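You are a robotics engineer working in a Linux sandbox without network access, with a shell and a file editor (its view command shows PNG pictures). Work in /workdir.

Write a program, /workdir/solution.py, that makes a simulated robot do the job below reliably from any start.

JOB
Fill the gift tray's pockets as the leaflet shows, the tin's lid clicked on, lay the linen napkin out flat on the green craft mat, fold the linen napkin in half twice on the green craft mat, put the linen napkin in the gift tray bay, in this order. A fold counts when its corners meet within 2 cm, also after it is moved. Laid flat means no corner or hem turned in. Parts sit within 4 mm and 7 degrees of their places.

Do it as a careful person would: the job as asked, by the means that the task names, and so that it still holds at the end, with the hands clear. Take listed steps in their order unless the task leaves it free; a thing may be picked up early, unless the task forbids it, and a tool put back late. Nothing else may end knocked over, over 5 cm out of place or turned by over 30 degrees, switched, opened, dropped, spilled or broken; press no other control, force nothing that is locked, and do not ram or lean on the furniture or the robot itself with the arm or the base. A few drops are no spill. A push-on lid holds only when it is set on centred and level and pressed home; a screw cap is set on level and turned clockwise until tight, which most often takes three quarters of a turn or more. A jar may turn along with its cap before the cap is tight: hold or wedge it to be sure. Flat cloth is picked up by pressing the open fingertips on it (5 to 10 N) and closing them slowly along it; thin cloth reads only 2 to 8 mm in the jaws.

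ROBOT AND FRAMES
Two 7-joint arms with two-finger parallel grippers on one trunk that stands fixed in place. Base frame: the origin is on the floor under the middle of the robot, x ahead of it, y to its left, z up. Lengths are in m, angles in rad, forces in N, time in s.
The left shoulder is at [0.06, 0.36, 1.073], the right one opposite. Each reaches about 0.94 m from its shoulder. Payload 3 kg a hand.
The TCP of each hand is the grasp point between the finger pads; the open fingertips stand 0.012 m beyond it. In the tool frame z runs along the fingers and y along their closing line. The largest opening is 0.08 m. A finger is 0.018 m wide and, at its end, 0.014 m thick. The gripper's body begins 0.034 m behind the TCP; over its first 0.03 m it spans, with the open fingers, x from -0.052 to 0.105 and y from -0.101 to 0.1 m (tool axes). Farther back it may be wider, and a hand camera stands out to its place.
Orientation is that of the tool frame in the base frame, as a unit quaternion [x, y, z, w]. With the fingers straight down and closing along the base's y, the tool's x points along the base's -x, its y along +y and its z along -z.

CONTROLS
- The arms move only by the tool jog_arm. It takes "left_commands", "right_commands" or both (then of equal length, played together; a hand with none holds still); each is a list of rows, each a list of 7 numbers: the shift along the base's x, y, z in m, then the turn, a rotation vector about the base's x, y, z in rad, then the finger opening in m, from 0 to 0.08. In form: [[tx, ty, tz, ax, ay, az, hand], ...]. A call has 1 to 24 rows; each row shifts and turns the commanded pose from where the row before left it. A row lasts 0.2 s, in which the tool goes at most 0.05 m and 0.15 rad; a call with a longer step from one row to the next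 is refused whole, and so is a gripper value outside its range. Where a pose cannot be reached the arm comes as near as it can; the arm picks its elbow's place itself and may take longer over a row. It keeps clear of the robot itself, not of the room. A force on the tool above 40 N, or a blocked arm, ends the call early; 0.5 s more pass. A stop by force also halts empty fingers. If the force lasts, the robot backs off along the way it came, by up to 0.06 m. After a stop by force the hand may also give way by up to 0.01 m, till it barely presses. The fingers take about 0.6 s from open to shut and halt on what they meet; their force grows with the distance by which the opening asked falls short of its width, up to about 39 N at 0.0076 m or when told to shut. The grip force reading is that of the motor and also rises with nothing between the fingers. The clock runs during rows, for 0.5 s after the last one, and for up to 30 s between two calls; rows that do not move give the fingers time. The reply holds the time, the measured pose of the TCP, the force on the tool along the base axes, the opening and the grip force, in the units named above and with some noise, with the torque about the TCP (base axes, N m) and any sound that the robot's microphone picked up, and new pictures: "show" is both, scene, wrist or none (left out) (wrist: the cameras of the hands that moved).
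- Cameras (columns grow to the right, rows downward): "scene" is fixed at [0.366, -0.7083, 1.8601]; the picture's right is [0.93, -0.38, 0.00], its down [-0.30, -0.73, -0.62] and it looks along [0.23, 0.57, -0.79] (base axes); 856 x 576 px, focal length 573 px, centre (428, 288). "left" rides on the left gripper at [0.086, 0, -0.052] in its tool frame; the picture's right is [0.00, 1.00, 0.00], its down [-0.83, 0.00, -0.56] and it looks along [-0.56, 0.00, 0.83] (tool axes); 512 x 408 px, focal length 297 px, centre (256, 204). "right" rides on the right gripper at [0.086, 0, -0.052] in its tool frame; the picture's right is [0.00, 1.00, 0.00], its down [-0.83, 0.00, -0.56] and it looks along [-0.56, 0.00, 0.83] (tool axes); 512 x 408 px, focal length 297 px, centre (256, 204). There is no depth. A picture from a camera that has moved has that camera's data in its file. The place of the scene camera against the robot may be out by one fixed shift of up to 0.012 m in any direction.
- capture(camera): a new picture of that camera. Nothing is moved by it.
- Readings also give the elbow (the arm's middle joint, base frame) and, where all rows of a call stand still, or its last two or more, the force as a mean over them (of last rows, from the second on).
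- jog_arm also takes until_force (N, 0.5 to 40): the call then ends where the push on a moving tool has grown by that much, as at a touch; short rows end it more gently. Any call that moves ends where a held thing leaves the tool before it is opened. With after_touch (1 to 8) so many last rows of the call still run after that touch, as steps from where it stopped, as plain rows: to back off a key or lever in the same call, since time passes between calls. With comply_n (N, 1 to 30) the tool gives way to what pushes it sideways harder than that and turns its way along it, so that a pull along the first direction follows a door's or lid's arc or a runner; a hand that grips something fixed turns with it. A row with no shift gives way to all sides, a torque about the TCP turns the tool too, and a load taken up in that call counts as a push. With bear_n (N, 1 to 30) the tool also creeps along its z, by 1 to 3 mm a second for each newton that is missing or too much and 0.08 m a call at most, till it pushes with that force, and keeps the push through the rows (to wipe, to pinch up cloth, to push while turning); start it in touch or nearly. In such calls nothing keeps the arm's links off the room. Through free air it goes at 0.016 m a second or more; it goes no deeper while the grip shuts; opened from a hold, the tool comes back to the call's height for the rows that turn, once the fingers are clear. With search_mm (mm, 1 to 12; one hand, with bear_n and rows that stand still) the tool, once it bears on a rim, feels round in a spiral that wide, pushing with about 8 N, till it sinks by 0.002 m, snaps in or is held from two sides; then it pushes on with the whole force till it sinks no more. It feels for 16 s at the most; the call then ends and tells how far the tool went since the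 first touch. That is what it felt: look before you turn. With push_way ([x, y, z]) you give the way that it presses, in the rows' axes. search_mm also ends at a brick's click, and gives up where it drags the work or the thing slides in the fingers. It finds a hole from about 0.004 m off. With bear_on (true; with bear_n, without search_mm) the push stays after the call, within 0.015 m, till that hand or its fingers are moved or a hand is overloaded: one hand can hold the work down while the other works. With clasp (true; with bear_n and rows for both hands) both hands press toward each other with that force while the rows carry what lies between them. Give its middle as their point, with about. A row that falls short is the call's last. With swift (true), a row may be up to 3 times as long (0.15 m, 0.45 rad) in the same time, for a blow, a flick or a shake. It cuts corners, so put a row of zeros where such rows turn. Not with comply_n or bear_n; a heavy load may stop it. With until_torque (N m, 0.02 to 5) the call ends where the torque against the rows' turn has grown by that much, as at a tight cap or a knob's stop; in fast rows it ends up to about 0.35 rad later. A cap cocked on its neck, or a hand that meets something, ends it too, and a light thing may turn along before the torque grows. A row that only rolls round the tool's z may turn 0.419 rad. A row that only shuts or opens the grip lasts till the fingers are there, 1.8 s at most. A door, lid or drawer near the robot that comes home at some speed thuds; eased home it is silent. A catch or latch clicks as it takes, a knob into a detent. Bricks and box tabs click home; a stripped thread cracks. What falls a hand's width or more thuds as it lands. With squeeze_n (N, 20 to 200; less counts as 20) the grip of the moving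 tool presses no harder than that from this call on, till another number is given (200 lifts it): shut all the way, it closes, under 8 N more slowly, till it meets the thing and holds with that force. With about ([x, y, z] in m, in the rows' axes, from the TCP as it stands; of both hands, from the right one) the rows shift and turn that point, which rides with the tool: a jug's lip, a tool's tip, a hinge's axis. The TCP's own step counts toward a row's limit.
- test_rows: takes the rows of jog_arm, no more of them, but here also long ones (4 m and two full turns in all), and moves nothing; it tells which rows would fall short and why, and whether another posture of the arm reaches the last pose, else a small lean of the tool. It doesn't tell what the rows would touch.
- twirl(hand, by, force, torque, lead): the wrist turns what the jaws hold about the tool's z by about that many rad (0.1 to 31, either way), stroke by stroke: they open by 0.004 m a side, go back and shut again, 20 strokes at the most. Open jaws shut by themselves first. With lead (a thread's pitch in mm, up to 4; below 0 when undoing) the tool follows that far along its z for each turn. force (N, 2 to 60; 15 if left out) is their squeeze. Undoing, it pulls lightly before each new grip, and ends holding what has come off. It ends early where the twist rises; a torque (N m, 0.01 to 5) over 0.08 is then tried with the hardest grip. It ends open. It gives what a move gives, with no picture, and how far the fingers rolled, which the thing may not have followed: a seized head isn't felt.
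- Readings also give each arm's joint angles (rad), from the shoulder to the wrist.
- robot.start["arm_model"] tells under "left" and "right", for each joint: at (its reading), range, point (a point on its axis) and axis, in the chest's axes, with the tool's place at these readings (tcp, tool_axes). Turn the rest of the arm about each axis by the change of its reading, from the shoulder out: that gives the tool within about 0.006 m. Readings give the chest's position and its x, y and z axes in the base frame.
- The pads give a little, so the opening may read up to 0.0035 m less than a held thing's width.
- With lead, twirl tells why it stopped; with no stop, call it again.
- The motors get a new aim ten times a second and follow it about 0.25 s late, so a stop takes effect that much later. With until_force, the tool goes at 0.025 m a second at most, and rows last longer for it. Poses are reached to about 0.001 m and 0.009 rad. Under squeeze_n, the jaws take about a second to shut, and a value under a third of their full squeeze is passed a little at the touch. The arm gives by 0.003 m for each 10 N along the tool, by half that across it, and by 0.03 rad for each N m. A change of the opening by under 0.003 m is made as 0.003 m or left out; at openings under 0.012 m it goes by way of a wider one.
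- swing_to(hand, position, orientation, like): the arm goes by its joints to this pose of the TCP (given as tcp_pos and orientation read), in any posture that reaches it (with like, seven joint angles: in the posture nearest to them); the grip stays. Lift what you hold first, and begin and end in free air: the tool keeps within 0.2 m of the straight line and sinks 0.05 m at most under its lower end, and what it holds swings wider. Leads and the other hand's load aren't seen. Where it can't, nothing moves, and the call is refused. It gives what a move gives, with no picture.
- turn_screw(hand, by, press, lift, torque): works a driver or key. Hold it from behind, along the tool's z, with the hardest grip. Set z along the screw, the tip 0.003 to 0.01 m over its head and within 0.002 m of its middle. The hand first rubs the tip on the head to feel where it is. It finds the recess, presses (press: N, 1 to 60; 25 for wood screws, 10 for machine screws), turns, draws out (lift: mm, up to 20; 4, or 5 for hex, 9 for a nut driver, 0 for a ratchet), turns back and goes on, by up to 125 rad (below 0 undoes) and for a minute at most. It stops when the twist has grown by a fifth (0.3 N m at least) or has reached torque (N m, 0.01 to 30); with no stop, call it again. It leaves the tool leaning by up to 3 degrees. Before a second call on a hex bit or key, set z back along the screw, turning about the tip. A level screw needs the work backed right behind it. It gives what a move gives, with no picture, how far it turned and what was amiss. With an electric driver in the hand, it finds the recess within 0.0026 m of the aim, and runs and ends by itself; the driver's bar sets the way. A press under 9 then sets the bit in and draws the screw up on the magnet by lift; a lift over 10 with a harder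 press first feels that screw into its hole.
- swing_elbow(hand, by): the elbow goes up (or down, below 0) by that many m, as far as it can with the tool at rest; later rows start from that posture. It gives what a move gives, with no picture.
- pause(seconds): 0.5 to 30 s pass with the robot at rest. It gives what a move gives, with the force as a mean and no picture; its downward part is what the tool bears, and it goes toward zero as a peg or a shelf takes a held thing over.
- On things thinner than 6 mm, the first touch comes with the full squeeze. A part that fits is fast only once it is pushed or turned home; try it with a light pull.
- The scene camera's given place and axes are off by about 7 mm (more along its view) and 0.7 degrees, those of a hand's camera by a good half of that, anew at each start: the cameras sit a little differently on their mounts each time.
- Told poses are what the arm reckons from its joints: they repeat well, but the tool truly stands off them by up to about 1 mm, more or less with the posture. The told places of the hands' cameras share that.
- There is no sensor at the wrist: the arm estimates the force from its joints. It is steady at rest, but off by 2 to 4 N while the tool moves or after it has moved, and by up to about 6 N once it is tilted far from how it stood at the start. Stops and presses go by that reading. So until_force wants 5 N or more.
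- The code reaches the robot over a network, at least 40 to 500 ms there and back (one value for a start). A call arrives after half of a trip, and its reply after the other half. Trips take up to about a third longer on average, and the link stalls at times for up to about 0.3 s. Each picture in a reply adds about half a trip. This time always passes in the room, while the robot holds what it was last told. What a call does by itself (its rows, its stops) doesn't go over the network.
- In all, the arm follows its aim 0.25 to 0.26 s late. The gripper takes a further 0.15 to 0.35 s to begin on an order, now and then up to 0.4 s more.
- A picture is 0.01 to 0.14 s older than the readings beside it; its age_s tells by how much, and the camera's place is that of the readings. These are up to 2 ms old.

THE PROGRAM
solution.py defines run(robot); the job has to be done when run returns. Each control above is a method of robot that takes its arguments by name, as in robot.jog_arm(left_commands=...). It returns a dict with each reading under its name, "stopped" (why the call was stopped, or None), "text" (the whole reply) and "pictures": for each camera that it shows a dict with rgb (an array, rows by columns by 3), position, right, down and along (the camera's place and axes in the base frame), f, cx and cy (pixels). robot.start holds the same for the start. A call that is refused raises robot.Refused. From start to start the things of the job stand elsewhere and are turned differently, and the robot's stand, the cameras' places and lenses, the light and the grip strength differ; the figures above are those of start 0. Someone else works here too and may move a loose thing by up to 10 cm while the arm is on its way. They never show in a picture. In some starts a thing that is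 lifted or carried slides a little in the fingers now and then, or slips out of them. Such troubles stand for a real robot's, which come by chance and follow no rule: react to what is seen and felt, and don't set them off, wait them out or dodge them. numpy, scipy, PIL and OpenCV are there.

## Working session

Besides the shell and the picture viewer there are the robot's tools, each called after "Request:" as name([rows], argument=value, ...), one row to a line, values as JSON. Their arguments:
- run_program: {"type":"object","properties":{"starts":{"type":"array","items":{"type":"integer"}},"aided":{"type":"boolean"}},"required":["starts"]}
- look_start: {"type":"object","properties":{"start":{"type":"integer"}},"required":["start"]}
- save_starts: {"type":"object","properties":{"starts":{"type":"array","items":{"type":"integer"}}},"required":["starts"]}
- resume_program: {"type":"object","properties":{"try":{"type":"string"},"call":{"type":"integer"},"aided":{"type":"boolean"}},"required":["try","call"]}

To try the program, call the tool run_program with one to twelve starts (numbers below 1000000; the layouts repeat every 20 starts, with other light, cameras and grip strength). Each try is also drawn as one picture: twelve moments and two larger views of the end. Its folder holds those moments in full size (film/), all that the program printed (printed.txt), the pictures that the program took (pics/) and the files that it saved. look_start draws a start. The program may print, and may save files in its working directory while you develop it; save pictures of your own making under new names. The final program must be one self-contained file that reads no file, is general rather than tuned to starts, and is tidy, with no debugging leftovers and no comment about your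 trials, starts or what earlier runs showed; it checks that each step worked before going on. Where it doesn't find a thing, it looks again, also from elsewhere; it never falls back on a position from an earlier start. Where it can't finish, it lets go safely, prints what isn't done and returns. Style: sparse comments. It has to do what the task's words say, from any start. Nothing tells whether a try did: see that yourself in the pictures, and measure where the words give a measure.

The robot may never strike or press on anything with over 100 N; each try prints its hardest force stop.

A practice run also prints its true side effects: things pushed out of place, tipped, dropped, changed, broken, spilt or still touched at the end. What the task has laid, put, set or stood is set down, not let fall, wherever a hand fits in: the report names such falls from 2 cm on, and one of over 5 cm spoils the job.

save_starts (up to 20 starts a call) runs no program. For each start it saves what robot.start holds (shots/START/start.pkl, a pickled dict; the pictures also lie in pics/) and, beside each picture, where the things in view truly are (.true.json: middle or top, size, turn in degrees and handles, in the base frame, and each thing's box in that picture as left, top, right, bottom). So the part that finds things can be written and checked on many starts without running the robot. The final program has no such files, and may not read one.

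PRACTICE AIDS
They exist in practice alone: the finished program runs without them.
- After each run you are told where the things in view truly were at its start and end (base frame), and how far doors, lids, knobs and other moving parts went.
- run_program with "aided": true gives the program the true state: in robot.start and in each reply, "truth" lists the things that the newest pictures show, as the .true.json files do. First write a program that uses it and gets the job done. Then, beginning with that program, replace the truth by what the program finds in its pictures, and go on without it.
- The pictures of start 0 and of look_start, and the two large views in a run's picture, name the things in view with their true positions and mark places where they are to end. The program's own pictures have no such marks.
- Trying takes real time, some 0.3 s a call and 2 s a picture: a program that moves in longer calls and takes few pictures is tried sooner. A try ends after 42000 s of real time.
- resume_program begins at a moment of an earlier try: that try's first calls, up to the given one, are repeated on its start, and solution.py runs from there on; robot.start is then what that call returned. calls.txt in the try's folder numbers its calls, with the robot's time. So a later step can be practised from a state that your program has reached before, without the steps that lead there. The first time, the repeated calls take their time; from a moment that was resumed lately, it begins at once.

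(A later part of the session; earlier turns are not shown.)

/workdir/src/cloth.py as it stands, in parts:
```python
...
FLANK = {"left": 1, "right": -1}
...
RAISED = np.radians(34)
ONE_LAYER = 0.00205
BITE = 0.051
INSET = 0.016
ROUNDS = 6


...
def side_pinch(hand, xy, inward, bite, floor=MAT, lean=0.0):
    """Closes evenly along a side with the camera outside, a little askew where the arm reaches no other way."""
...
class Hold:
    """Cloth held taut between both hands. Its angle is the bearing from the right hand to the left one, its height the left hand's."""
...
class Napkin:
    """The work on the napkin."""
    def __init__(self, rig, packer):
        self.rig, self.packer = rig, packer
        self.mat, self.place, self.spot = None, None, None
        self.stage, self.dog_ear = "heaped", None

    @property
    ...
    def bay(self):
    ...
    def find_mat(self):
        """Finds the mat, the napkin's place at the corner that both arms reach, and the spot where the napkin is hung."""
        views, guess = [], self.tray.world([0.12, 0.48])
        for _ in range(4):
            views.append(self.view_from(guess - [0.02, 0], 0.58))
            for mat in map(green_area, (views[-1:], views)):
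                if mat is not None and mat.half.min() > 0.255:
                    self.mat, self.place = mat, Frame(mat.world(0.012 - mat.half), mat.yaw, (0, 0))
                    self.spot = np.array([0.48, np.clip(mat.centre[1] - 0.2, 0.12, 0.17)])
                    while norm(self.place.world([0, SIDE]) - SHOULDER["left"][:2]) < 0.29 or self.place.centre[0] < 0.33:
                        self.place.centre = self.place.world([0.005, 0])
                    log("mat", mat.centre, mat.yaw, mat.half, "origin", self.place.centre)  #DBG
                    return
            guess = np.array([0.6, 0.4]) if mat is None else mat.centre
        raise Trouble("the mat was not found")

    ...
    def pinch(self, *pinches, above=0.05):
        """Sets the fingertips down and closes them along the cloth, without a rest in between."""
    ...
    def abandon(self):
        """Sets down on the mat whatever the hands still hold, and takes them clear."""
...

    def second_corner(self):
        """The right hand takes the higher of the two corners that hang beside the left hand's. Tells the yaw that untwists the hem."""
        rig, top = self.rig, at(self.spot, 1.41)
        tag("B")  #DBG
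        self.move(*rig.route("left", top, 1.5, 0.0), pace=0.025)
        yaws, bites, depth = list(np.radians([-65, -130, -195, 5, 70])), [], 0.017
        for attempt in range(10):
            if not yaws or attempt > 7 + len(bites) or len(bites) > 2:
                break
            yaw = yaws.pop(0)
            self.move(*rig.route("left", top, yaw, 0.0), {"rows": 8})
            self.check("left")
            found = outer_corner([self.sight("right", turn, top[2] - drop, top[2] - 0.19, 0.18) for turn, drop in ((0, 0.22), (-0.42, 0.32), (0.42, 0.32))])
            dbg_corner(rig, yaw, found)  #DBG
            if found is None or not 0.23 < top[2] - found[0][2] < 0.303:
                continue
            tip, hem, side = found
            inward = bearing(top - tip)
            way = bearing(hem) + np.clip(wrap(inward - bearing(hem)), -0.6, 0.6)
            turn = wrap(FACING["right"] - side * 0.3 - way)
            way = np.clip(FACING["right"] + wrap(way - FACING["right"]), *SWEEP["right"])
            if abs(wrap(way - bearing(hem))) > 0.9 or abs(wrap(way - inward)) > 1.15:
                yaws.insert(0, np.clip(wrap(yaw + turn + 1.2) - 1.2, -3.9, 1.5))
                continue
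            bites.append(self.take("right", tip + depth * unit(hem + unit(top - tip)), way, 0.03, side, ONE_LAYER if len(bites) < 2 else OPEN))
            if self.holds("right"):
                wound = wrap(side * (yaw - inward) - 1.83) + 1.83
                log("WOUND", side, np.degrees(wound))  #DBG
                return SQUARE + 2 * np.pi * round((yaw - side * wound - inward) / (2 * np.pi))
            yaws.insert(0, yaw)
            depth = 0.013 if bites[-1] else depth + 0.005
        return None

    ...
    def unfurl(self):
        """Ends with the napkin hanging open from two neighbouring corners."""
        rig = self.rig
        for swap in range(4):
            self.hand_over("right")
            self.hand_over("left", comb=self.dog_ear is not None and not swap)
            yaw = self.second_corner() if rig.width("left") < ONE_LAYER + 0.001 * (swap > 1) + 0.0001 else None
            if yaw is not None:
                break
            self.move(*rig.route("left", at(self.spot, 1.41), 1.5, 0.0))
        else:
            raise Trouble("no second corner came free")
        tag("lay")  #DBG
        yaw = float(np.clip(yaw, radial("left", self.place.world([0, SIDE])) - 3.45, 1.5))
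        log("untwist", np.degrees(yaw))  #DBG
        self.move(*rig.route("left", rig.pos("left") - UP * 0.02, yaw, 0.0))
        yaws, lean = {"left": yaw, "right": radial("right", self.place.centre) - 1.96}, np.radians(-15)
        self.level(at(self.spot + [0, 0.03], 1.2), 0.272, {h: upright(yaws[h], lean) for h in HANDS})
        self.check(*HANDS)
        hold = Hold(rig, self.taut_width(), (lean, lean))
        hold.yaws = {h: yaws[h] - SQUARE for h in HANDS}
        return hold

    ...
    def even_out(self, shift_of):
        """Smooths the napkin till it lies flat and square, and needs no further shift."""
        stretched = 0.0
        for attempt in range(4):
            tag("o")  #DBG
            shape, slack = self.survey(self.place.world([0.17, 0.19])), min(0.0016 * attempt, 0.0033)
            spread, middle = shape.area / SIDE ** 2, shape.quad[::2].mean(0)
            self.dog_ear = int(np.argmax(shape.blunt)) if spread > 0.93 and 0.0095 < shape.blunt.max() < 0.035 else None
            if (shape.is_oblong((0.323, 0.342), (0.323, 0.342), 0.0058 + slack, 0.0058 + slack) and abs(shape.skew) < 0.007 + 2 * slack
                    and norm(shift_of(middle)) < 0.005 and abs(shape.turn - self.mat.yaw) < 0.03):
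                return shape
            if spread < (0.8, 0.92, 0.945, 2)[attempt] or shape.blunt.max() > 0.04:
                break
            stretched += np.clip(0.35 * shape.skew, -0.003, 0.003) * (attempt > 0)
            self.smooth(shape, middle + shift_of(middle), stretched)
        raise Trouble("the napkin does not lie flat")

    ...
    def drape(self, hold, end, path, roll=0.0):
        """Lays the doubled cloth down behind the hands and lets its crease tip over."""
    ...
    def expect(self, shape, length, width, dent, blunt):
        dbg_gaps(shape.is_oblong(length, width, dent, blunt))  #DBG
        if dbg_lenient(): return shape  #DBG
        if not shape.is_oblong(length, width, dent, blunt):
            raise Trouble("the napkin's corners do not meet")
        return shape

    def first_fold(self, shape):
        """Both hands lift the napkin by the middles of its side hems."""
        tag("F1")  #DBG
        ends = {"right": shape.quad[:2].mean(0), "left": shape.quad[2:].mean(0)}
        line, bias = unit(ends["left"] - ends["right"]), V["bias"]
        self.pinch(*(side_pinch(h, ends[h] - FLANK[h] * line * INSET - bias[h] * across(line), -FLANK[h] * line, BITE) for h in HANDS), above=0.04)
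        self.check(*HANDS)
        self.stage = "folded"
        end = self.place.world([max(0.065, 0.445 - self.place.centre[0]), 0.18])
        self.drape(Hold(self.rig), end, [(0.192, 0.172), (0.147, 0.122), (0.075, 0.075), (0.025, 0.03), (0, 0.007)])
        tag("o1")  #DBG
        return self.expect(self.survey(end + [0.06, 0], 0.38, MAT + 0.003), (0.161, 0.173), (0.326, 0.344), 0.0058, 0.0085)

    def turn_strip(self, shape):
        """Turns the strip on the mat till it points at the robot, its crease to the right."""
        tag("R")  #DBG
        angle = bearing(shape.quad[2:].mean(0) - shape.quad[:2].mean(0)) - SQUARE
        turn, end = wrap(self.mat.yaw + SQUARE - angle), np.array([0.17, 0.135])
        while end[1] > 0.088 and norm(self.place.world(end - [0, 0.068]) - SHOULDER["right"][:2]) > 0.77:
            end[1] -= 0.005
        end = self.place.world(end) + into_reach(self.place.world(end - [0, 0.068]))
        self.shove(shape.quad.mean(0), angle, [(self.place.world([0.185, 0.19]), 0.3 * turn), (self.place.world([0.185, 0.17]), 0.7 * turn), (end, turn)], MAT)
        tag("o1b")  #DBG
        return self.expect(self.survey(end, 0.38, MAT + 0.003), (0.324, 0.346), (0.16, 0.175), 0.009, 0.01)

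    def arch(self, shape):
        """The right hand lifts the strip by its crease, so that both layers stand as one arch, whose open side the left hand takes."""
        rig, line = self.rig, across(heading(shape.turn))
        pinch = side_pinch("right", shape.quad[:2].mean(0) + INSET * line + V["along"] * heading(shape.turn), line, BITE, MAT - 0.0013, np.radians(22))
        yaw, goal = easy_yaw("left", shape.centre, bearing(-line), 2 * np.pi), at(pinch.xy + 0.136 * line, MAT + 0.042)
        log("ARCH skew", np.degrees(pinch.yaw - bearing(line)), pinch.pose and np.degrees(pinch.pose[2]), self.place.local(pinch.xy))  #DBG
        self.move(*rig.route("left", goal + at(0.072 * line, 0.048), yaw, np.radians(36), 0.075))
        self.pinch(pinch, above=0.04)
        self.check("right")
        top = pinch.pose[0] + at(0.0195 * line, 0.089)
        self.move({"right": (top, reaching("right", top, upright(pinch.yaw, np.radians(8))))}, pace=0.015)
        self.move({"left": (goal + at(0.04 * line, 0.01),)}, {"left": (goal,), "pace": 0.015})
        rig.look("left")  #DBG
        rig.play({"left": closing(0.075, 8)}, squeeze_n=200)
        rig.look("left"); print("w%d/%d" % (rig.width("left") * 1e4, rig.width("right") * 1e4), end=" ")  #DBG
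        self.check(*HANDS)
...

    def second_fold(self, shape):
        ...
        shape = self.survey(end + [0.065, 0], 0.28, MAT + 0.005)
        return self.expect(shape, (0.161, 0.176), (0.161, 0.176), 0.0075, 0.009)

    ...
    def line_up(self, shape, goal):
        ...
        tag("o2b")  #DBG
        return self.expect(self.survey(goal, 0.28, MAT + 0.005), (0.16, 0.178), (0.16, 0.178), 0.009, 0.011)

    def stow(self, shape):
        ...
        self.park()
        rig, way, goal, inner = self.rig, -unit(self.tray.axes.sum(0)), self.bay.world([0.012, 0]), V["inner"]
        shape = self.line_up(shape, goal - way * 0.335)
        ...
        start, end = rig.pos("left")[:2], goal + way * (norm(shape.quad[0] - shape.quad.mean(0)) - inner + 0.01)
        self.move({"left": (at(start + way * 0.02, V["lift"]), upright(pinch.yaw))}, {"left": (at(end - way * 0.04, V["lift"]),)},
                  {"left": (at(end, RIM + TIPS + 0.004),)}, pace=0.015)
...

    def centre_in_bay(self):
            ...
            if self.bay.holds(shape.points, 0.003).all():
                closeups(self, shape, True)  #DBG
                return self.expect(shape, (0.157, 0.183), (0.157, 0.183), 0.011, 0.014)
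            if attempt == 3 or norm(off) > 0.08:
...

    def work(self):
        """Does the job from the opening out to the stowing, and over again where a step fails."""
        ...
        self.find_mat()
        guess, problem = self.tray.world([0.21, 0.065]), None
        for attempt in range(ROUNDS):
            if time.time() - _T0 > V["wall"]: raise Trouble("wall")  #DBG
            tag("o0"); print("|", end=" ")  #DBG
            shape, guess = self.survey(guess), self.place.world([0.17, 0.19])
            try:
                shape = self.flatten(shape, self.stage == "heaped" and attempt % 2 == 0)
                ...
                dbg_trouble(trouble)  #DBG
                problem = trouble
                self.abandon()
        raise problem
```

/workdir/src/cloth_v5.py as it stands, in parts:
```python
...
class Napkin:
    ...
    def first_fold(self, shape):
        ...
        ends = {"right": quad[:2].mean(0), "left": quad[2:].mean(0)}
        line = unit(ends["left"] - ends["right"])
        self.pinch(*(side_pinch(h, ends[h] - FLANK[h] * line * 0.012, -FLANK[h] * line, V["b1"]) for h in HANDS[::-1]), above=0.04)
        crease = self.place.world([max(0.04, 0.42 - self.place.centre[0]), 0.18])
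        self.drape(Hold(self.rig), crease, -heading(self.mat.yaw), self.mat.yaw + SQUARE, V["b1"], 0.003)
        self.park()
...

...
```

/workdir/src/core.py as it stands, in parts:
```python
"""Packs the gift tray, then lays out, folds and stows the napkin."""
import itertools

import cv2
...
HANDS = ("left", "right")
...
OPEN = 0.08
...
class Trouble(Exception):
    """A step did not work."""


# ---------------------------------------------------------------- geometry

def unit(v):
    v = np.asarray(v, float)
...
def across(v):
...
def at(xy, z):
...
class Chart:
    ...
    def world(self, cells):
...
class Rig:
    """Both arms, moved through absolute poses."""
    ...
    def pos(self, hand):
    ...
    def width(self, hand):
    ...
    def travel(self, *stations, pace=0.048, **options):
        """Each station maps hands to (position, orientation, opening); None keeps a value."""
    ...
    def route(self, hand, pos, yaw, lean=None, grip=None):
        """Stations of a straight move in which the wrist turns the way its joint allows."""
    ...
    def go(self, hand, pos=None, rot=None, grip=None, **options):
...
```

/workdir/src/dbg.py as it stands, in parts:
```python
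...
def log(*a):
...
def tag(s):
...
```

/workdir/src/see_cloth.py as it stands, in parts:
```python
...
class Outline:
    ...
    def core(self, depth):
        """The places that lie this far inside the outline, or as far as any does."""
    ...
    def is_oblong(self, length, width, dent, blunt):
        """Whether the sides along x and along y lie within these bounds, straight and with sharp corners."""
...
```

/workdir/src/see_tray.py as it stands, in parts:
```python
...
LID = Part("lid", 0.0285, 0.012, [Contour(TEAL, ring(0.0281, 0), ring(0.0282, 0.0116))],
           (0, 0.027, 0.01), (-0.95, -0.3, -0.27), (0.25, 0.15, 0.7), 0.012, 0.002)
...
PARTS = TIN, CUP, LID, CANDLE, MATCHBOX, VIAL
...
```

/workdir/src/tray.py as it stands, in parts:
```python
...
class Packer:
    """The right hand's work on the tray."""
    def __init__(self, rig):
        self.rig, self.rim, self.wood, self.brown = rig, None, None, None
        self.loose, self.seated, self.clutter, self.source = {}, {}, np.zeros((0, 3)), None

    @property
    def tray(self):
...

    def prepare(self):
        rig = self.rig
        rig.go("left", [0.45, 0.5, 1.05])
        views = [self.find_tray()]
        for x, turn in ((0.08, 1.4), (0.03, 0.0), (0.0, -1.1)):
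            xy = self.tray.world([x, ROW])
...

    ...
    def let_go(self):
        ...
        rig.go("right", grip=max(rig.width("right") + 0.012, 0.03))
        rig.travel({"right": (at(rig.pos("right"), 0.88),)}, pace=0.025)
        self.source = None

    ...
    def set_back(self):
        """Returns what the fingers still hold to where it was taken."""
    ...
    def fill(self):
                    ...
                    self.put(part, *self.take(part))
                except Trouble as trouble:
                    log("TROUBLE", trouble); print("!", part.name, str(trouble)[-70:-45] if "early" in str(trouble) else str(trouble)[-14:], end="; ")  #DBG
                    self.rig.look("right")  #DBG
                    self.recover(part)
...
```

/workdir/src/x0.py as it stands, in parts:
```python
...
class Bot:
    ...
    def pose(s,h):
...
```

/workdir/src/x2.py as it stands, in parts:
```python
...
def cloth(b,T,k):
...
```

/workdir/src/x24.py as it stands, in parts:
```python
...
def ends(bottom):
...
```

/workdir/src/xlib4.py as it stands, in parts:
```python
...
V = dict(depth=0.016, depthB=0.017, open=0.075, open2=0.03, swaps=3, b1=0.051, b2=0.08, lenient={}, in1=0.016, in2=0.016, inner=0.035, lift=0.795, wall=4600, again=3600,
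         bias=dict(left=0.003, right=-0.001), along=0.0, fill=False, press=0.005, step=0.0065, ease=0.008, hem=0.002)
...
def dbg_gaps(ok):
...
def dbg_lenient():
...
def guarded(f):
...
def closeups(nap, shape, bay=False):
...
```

```bash
cd /workdir; python3 an27.py '03[89]*,04[0-5]*,051*' 2>&1 | sed "s/'//g; s/, /,/g"
```

```text
038/0 0.28 A 0.0021/16 [23@14] BD (39,31,295,316) err 1 w (-1,260) 85 [1,2,4,7]
051/53 0.3 A 0.0016/22 [20@11] BD (72,35,279,331) err 2 w (-1,231) 85 [6,6,8,10]
038/13 0.33 A 0.0016/18 [16@14] BD (96,42,268,315) err 3 w (1,-80) 85 [2,2,3,3,4,7]
038/8 0.35 A 0.0016/19 [23@15] BD (70,38,267,315) err 8 w (-1,247) 85 [5,8,10]
038/0 0.37 A 0.0018/19 [20@19] BD (43,39,286,321) err 2 w (-1,137) 85 [0,1,1,3,4]
038/4 0.41 A 0.0016/15 [24@22] BD (88,52,269,321) err 15 w (1,269) -198 [8,10,12]
051/48 0.42 A 0.0019/16 [26@14,26@11,22@10] BD (101,74,292,321) err 3 w (-1,17) 85 [1,2,3,5]
038/3 0.44 A 0.0019/17 [22@17] BD (130,72,280,320) err 3 w (-1,91) 85 [2,2,4,5]
038/6 0.44 A 0.0018/17 [18@19] BD (84,61,262,319) err 1 w (1,-89) 85 [1,2,2,3,2,5]
038/6 0.46 A 0.0018/15 [18@22] BD (88,51,273,322) err 3 w (1,-80) 85 [2,2,2,3,4,5]
039/28 0.46 A 0.0017/17 [20@17] BD (153,81,289,308) err 1 w (-1,-54) -190 [0,1,4]
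038/10 0.49 A 0.0019/18 [27@25] BD (36,32,282,304) err 4 w (-1,250) 85 [4,7,10]
038/5 0.49 A 0.0019/19 [19@18] BD (53,77,258,312) err 1 w (-1,186) 85 [2,4,4,6]
038/6 0.49 A 0.0018/19 [0@47,23@22] BD (8,87,262,309) err 3 w (-1,-81) -188 [21,25]
051/43 0.49 A 0.0018/18 [22@16,22@11,22@10] BD (7,43,290,316) err 5 w (-1,257) 85 [5,8]
051/54 0.49 A 0.0018/15 [6@43,19@21] BD (99,70,298,319) err 1 w (-1,-18) -178 [2,3,4,6]
039/23 0.5 A 0.0018/19 [22@14,22@9,22@10] BD (11,49,291,321) err 4 w (-1,204) 85 [12,17]
038/10 0.53 A 0.0019/17 [23@18] BD (17,30,294,317) err 2 w (-1,195) 85 [1,1,2,1,4,6]
051/50 0.54 A 0.0018/17 [18@36] BD (28,70,283,324) err 25 w (-1,231) 85 [8,11]
038/9 0.55 A 0.0023/28 [18@16] BD (26,30,18,280) err 264 w (-1,129) 85 [0,1,0,1,3,5]
039/33 0.55 A 0.0017/30 [17@17] BD (103,89,270,278) err 2 w (-1,261) 85 [4,6,9]
038/10 0.61 A 0.0019/17 [19@17] BD (58,78,294,312) err 5 w (-1,262) 85 [2,3,3,3,6]
039/33 0.72 A 0.0017/26 [24@39,17@19] BD (48,80,278,279) err 48 w (1,91) -155 [4,8]
038/4 0.73 A 0.0016/17 [16@15] BD (69,40,268,308) err 3 w (-1,-88) -198 [3,5,9]
038/3 0.86 A 0.0022/26 [19@32] BD (48,71,259,301) err 24 w (-1,57) 85 [1,2,2,2,2,5]
039/23 0.9 A 0.0018/20 [18@13] BD (71,34,291,314) err 6 w (1,178) -164 [1,4,5]
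038/1 0.92 A 0.0016/15 [16@13] BD (96,55,261,314) err 1 w (1,268) -197 [0,0,1,3]
038/1 0.92 A 0.0016/17 [16@10] BD (33,37,271,315) err 7 w (-1,114) 85 [1,1,0,1,1,3,5]
038/0 0.93 A 0.0018/18 [16@19] BD (72,76,293,318) err 2 w (-1,-34) -182 [0,1,2,4]
038/13 0.93 A 0.0016/17 [16@17] BD (73,39,263,300) err 1 w (1,196) -155 [5,8,9]
039/26 0.95 A 0.0018/21 [18@16] BD (72,47,278,301) err 2 w (-1,166) 85 [0,0,0,0,1,3]
039/26 0.95 A 0.0018/25 [18@25] BD (88,61,267,316) err 6 w (1,22) -188 [0,1,4]
051/43 0.95 A 0.0018/19 [18@15] BD (39,33,295,316) err 3 w (1,146) -164 [3,5,6]
038/5 0.96 A 0.0019/21 [16@16] BD (24,43,278,319) err 1 w (1,261) -177 [1,1,4,7]
038/11 0.97 A 0.0019/18 [22@17] BD (77,35,295,320) err 13 w (1,142) -180 [1,0,1,2,5]
038/13 0.97 A 0.0016/18 [16@23] BD (48,52,268,316) err 4 w (-1,115) 85 [2,1,2,2,3,4]
038/14 0.97 A 0.0018/14 [18@14] BD (78,38,295,312) err 1 w (-1,214) 85 [2,0,1,1,2,4]
038/8 0.97 A 0.002/16 [16@16] BD (113,82,294,318) err 3 w (-1,-60) -190 [1,0,1,3]
038/9 0.97 A 0.0018/16 [21@23] BD (100,62,295,317) err 21 w (1,-70) 85 [1,1,1,1,1,1,1]
039/24 0.97 A 0.0018/16 [18@14] BD (74,75,294,320) err 3 w (1,18) -197 [1,2,1,2,3,5]
039/26 0.97 A 0.0018/22 [16@16] BD (74,40,262,311) err 5 w (-1,236) 85 [-1,-1,-1,0,2]
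039/28 0.97 A 0.0017/16 [17@15] BD (32,56,289,325) err 3 w (-1,101) 85 [-1,-1,-1,-1,-1,1,4]
051/40 0.97 A 0.0017/18 [17@20] BD (135,61,296,313) err 2 w (1,-65) 85 [2,2,2,2,1,1,3]
051/50 0.97 A 0.0018/16 [18@17] BD (71,48,291,315) err 3 w (-1,199) 85 [0,0,0,0,1,2,5]
038/13 0.98 A 0.0016/16 [20@16] BD (21,35,289,322) err 2 w (1,129) -155 [3,4,6]
038/14 0.98 A 0.0018/20 [0@23,20@18] BD (72,39,271,314) err 1 w (-1,218) 85 [1,1,1,2,1,4,8]
038/4 0.98 A 0.0016/16 [16@13] BD (97,26,297,312) err 2 w (1,164) -198 [1,2,2,1,4,6]
038/9 0.98 A 0.0017/18 [18@10] BD (96,55,295,311) err 1 w (-1,-22) -188 [0,0,0,2,4]
039/23 0.98 A 0.0018/9 [18@15] BD (60,53,289,313) err 11 w (1,134) -164 [2,3,1,4,7]
039/33 0.98 A 0.0017/17 [17@14] BD (119,88,288,321) err 4 w (-1,15) 85 [1,1,1,2,2,3,6]
051/49 0.98 A 0.0017/16 [17@14] BD (67,41,282,322) err 1 w (-1,146) 85 [1,1,2,2,3,6]
051/51 0.98 A 0.0018/14 [18@15] BD (58,57,290,319) err 2 w (-1,63) 85 [0,0,0,0,1,2,5]
051/54 0.98 A 0.0018/16 [18@14] BD (135,50,289,296) err 14 w (1,242) -178 [0,0,0,0,2,5]
038/1 0.99 A 0.0016/17 [16@15] BD (47,50,288,318) err 5 w (-1,53) 85 [0,1,0,0,1,2,5]
039/26 0.99 A 0.0018/28 [18@11] BD (116,61,285,305) err 4 w (-1,-61) -188 [7,11]
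039/28 0.99 A 0.0017/17 [17@14] BD (103,67,297,319) err 1 w (-1,-46) -190 [0,0,1,5]
051/44 0.99 A 0.0018/16 [16@16] BD (10,35,294,318) err 2 w (-1,172) 85 [2,2,2,1,1,3,6]
051/45 0.99 A 0.0018/14 [10@13,18@16] BD (75,71,295,322) err 2 w (-1,-73) -178 [1,3,4,4,7]
038/14 1.0 A 0.0018/19 [20@12] BD (64,39,295,320) err 5 w (-1,144) 85 [2,3,1,1,2,3,4]
```

```bash
cd /workdir; cp src/cloth.py src/cloth_v10.py; python3 - <<'E'
p='src/cloth.py'; s=open(p).read()
def rep(a,b,n=1):
    global s
    assert s.count(a)>=1,a
    s=s.replace(a,b)
rep('ONE_LAYER = 0.00205\n','ONE_LAYER = 0.00185\n')
rep('ROUNDS = 6\n','BIAS = {"left": 0.0065, "right": -0.001}\nROUNDS = 8\n')
rep('''self.stage, self.dog_ear = "heaped", None
''','''self.stage, self.dog_ear, self.leeway = "heaped", None, 0.0
''')
rep('''    def second_corner(self):
        """The right hand takes the higher of the two corners that hang beside the left hand's. Tells the yaw that untwists the hem."""''',
'''    def second_corner(self, thickest):
        """The right hand takes the higher of the two corners that hang beside the left hand's. Tells the yaw that untwists the hem."""''')
rep('''if not yaws or attempt > 7 + len(bites) or len(bites) > 2:''','''if not yaws or attempt > 7 + len(bites) or len(bites) > 2 or np.count_nonzero(bites) > 1:''')
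rep('way, 0.03, side, ONE_LAYER if len(bites) < 2 else OPEN))','way, 0.03, side, thickest))')
rep('''        for swap in range(4):
''','''        for swap, spare in enumerate((0.0, 0.0002, 0.0002, 0.002)):
''')
rep('''self.second_corner() if rig.width("left") < ONE_LAYER + 0.001 * (swap > 1) + 0.0001 else None''',
    '''self.second_corner(ONE_LAYER + spare) if rig.width("left") < ONE_LAYER + 0.0003 + 0.001 * (swap > 1) else None''')
rep('''min(0.0016 * attempt, 0.0033)
''','''min(0.0016 * attempt, 0.0033) + self.leeway
''')
rep('''        dbg_gaps(shape.is_oblong(length, width, dent, blunt))  #DBG
        if dbg_lenient(): return shape  #DBG
        if not shape.is_oblong(length, width, dent, blunt):
''','''        more = np.array([-0.5, 0.5]) * self.leeway
        dbg_gaps(shape.is_oblong(length + more, width + more, dent + self.leeway, blunt + self.leeway))  #DBG
        if dbg_lenient(): return shape  #DBG
        if not shape.is_oblong(length + more, width + more, dent + self.leeway, blunt + self.leeway):
''')
rep('''        line, bias = unit(ends["left"] - ends["right"]), V["bias"]
        self.pinch(*(side_pinch(h, ends[h] - FLANK[h] * line * INSET - bias[h] * across(line), -FLANK[h] * line, BITE) for h in HANDS), above=0.04)
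''','''        line = unit(ends["left"] - ends["right"])
        pinches = [side_pinch(h, ends[h] - FLANK[h] * line * INSET - BIAS[h] * across(line), -FLANK[h] * line, BITE) for h in HANDS]
        self.pinch(*pinches, above=0.04)
''')
rep('''        end = self.place.world([max(0.065, 0.445 - self.place.centre[0]), 0.18])
        self.drape(Hold(self.rig), end, [(0.192, 0.172), (0.147, 0.122), (0.075, 0.075), (0.025, 0.03), (0, 0.007)])
''','''        end = self.place.world([max(0.022, 0.445 - self.place.centre[0]), 0.162])
        self.drape(Hold(self.rig, leans=[p.pose[2] for p in pinches]), end, [(0.192, 0.172), (0.147, 0.122), (0.075, 0.075), (0.025, 0.03), (0, 0.007)])
''')
rep('(0.161, 0.173), (0.326, 0.344), 0.0058, 0.0085)','(0.161, 0.174), (0.326, 0.346), 0.0072, 0.0095)')
rep('(0.324, 0.346), (0.16, 0.175), 0.009, 0.01)','(0.324, 0.348), (0.16, 0.176), 0.009, 0.011)')
rep('V["along"] * heading','0.0015 * heading')
rep('(0.161, 0.176), (0.161, 0.176), 0.0075, 0.009)','(0.16, 0.177), (0.16, 0.177), 0.008, 0.0095)')
rep('(0.16, 0.178), (0.16, 0.178), 0.009, 0.011)','(0.159, 0.179), (0.159, 0.179), 0.0095, 0.011)')
rep('V["inner"]','0.035'); rep('V["lift"]','0.795')
rep('''            tag("o0"); print("|", end=" ")  #DBG
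''','''            tag("o0"); print("|", end=" ")  #DBG
            self.leeway = 0.001 * max(attempt - 3, 0)
''')
rep('''            except Trouble as trouble:
                dbg_trouble''','''            except SETBACKS as trouble:
                dbg_trouble''')
rep('''                closeups(self, shape, True)  #DBG
''','')
open(p,'w').write(s)

p='src/core.py'; s=open(p).read()
rep('''    """A step did not work."""

''','''    """A step did not work."""


SETBACKS = Trouble, ValueError, cv2.error

''')
open(p,'w').write(s)

p='src/tray.py'; s=open(p).read()
rep('''rig.travel({"right": (at(rig.pos("right"), 0.88),)}, pace=0.025)''','''rig.travel({"right": (at(rig.pos("right"), max(rig.pos("right")[2], 0.88)),)}, pace=0.025)''')
rep('''except Trouble as trouble:
                    log("TROUBLE", trouble); print("!", part.name, str(trouble)[-70:-45] if "early" in str(trouble) else str(trouble)[-14:], end="; ")  #DBG
''','''except SETBACKS as trouble:
                    print(f"Trying again: {trouble}")  #FINAL
                    log("TROUBLE", trouble); print("!", part.name, str(trouble)[45:85] if "early" in str(trouble) else str(trouble)[-14:], end="; ")  #DBG
''')
rep('''    def prepare(self):
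        rig = self.rig
        rig.go("left", [0.45, 0.5, 1.05])
''','''    def prepare(self):
        """Finds the tray and the parts, and calibrates both hand cameras on the tray."""
        rig = self.rig
        rig.travel(*rig.route("left", [0.45, 0.5, 1.05], 0.0))
''')
open(p,'w').write(s)
p='src/cloth.py'; s=open(p).read()
rep('''                problem = trouble
                self.abandon()
        raise problem''','''                print(f"Starting over with the napkin: {trouble}")  #FINAL
                self.abandon()
        raise Trouble("every round with the napkin failed")''')
rep('''guess, problem = self.tray.world([0.21, 0.065]), None''','''guess = self.tray.world([0.21, 0.065])''')
open(p,'w').write(s)
open('src/main.py','w').write('''

# ---------------------------------------------------------------- the job

def persist(step, times=3):
    for left in reversed(range(times)):
        try:
            return step()
        except SETBACKS as trouble:
            if not left:
                raise
            print(f"Trying again: {trouble}")


def run(robot):
    rig = Rig(robot)
    packer = Packer(rig)
    napkin = Napkin(rig, packer)
    try:
        tag("prep")  #DBG
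        persist(packer.prepare)
        if V["fill"]:  #DBG
         persist(packer.fill, 2)  #DBG
        persist(packer.fill, 2)  #FINAL
        tag("mat"); print("filled", end=" ")  #DBG
        napkin.work()
        print("Done: the tray is filled and the folded napkin lies in its bay.")  #FINAL
    except SETBACKS as trouble:
        log(traceback.format_exc())  #DBG
        undone = [f"seating the {part.name}" for part in PARTS if part not in packer.seated]
        undone += ["clicking the lid on"] * (not packer.clicked) + ["laying out, folding and stowing the napkin"]
        print(f"Stopped: {trouble}. Not done: {', '.join(undone)}.")
        with contextlib.suppress(Trouble):
            if napkin.place is None:
                packer.set_back()
            else:
                napkin.abandon()
''')
E
grep -n "def fill" -A24 src/tray.py; grep -n "def click_lid" -A16 src/tray.py
```

```text
342:    def fill(self):
343-        for part in PARTS:
344-            for _ in range(6):
345-                tag(part.name)  #DBG
346-                try:
347-                    if part not in self.loose:
348-                        raise Trouble(f"the {part.name} was not found")
349-                    self.put(part, *self.take(part))
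350-                except SETBACKS as trouble:
351-                    print(f"Trying again: {trouble}")  #FINAL
352-                    log("TROUBLE", trouble); print("!", part.name, str(trouble)[45:85] if "early" in str(trouble) else str(trouble)[-14:], end="; ")  #DBG
353-                    self.rig.look("right")  #DBG
354-                    self.recover(part)
355-                if part in self.seated:
356-                    break
357-            else:
358-                raise Trouble(f"the {part.name} could not be put in its place")
359-            if part is LID:
360-                self.click_lid()
305:    def click_lid(self):
306-        """Presses the lid with the shut fingertips till it is heard or felt to be home."""
307-        rig, pose = self.rig, self.seated[TIN]
308-        for force, aside in ((32, 0), (39, 0), (36, 0.014), (36, -0.014)):
309-            xy = pose[:2] + aside * heading(rig.yaw("right"))
310-            rig.travel({"right": (at(xy, 0.83), upright(rig.yaw("right")), 0.0)}, {"right": (at(xy, 0.817),)})
311-            rig.travel({"right": (at(xy, 0.785),)}, pace=0.002, until_force=force)
312-            height = rig.pos("right")[2] - TIPS - SEATS[LID][2] - LID.height
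313-            log("pressed", height, rig.heard)  #DBG
314-            rig.travel({"right": (at(xy, 0.86),)})
315-            if "snap" in rig.heard or (force > 32 and not aside and abs(height) < 0.001):
316-                return
317-        raise Trouble("the lid does not click on")
318-
319-    def set_back(self):
320-        """Returns what the fingers still hold to where it was taken."""
321-        rig = self.rig
```

```bash
cd /workdir; python3 - <<'E'
p='src/tray.py'; s=open(p).read()
def rep(a,b):
    global s
    assert s.count(a)>=1,a
    s=s.replace(a,b)
rep('''            for _ in range(6):
                tag(part.name)  #DBG
''','''            for _ in range(4):
                if part in self.seated:
                    break
                tag(part.name)  #DBG
''')
rep('''                if part in self.seated:
                    break
            else:
                raise Trouble(f"the {part.name} could not be put in its place")
            if part is LID:
''','''            if part not in self.seated:
                raise Trouble(f"the {part.name} could not be put in its place")
            if part is LID and not self.clicked:
''')
rep('''            if "snap" in rig.heard or (force > 32 and not aside and abs(height) < 0.001):
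                return
''','''            self.clicked = "snap" in rig.heard or (force > 32 and not aside and abs(height) < 0.001)
            if self.clicked:
                return
''')
rep('''self.source = {}, {}, np.zeros((0, 3)), None
''','''self.source = {}, {}, np.zeros((0, 3)), None
        self.clicked = False
''')
open(p,'w').write(s)
p='src/core.py'; s=open(p).read()
rep('import itertools\n','import contextlib\nimport itertools\n')
open(p,'w').write(s)
E
cat > b.sh <<'E'
#!/bin/bash
cd /workdir/src; cat core.py see_cloth.py see_air.py see_tray.py tray.py cloth.py main.py dbg.py xlib4.py xres.py $1.py | grep -v '#FINAL$' > ../solution.py; python3 -m py_compile ../solution.py
E
cat > f.sh <<'E'
#!/bin/bash
cd /workdir/src; cat core.py see_cloth.py see_air.py see_tray.py tray.py cloth.py main.py | grep -v '#DBG$' | sed 's/  #FINAL$//' > ${1:-../solution.py}; python3 -m py_compile ${1:-../solution.py}
E
chmod +x f.sh; cat > src/x30.py <<'E'
V.update(fill=True, lenient={}, wall=7500, again=0); log(V)
run = guarded(run)
E
./b.sh x30; python3 mock.py 3 1 13 0; ./f.sh /tmp/final.py; wc /tmp/final.py; python3 -m pyflakes /tmp/final.py 2>&1 | head; grep -n "log(\|tag(\|dbg\|V\[" /tmp/final.py | head
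```

```text
start 3
filled | .b20b20.b20=100 =100 =100 =100 o1:139+ w30/30 o2:442+ C o3:442+ DONE@5  t 315
start 1
filled | .b20b20.b20=100 =100 o1:139+ w30/30   ! F2 right [ 0.405 -0.175  0.944] 0.228 -0.63
o2:442+ C o3:442+ DONE@4  t 297
start 13
filled | .b20b20.b20=100 =100 o1:139+ w30/30 o2:442+ C o3:442+ DONE@5  t 298
start 0
filled | .b20b20.b20=100 =100 o1:139+ w30/30 o2:442+ C o3:442+ DONE@5  t 301
 1690 10576 88697 /tmp/final.py
python3.13: No module named pyflakes
102:        self.light = np.log(cv2.GaussianBlur(self.rgb.astype(np.float32), (0, 0), 0.7) + 4)
293:    light = np.log(cv2.GaussianBlur(rgb.astype(np.float32), (0, 0), 0.8) + 4)
```

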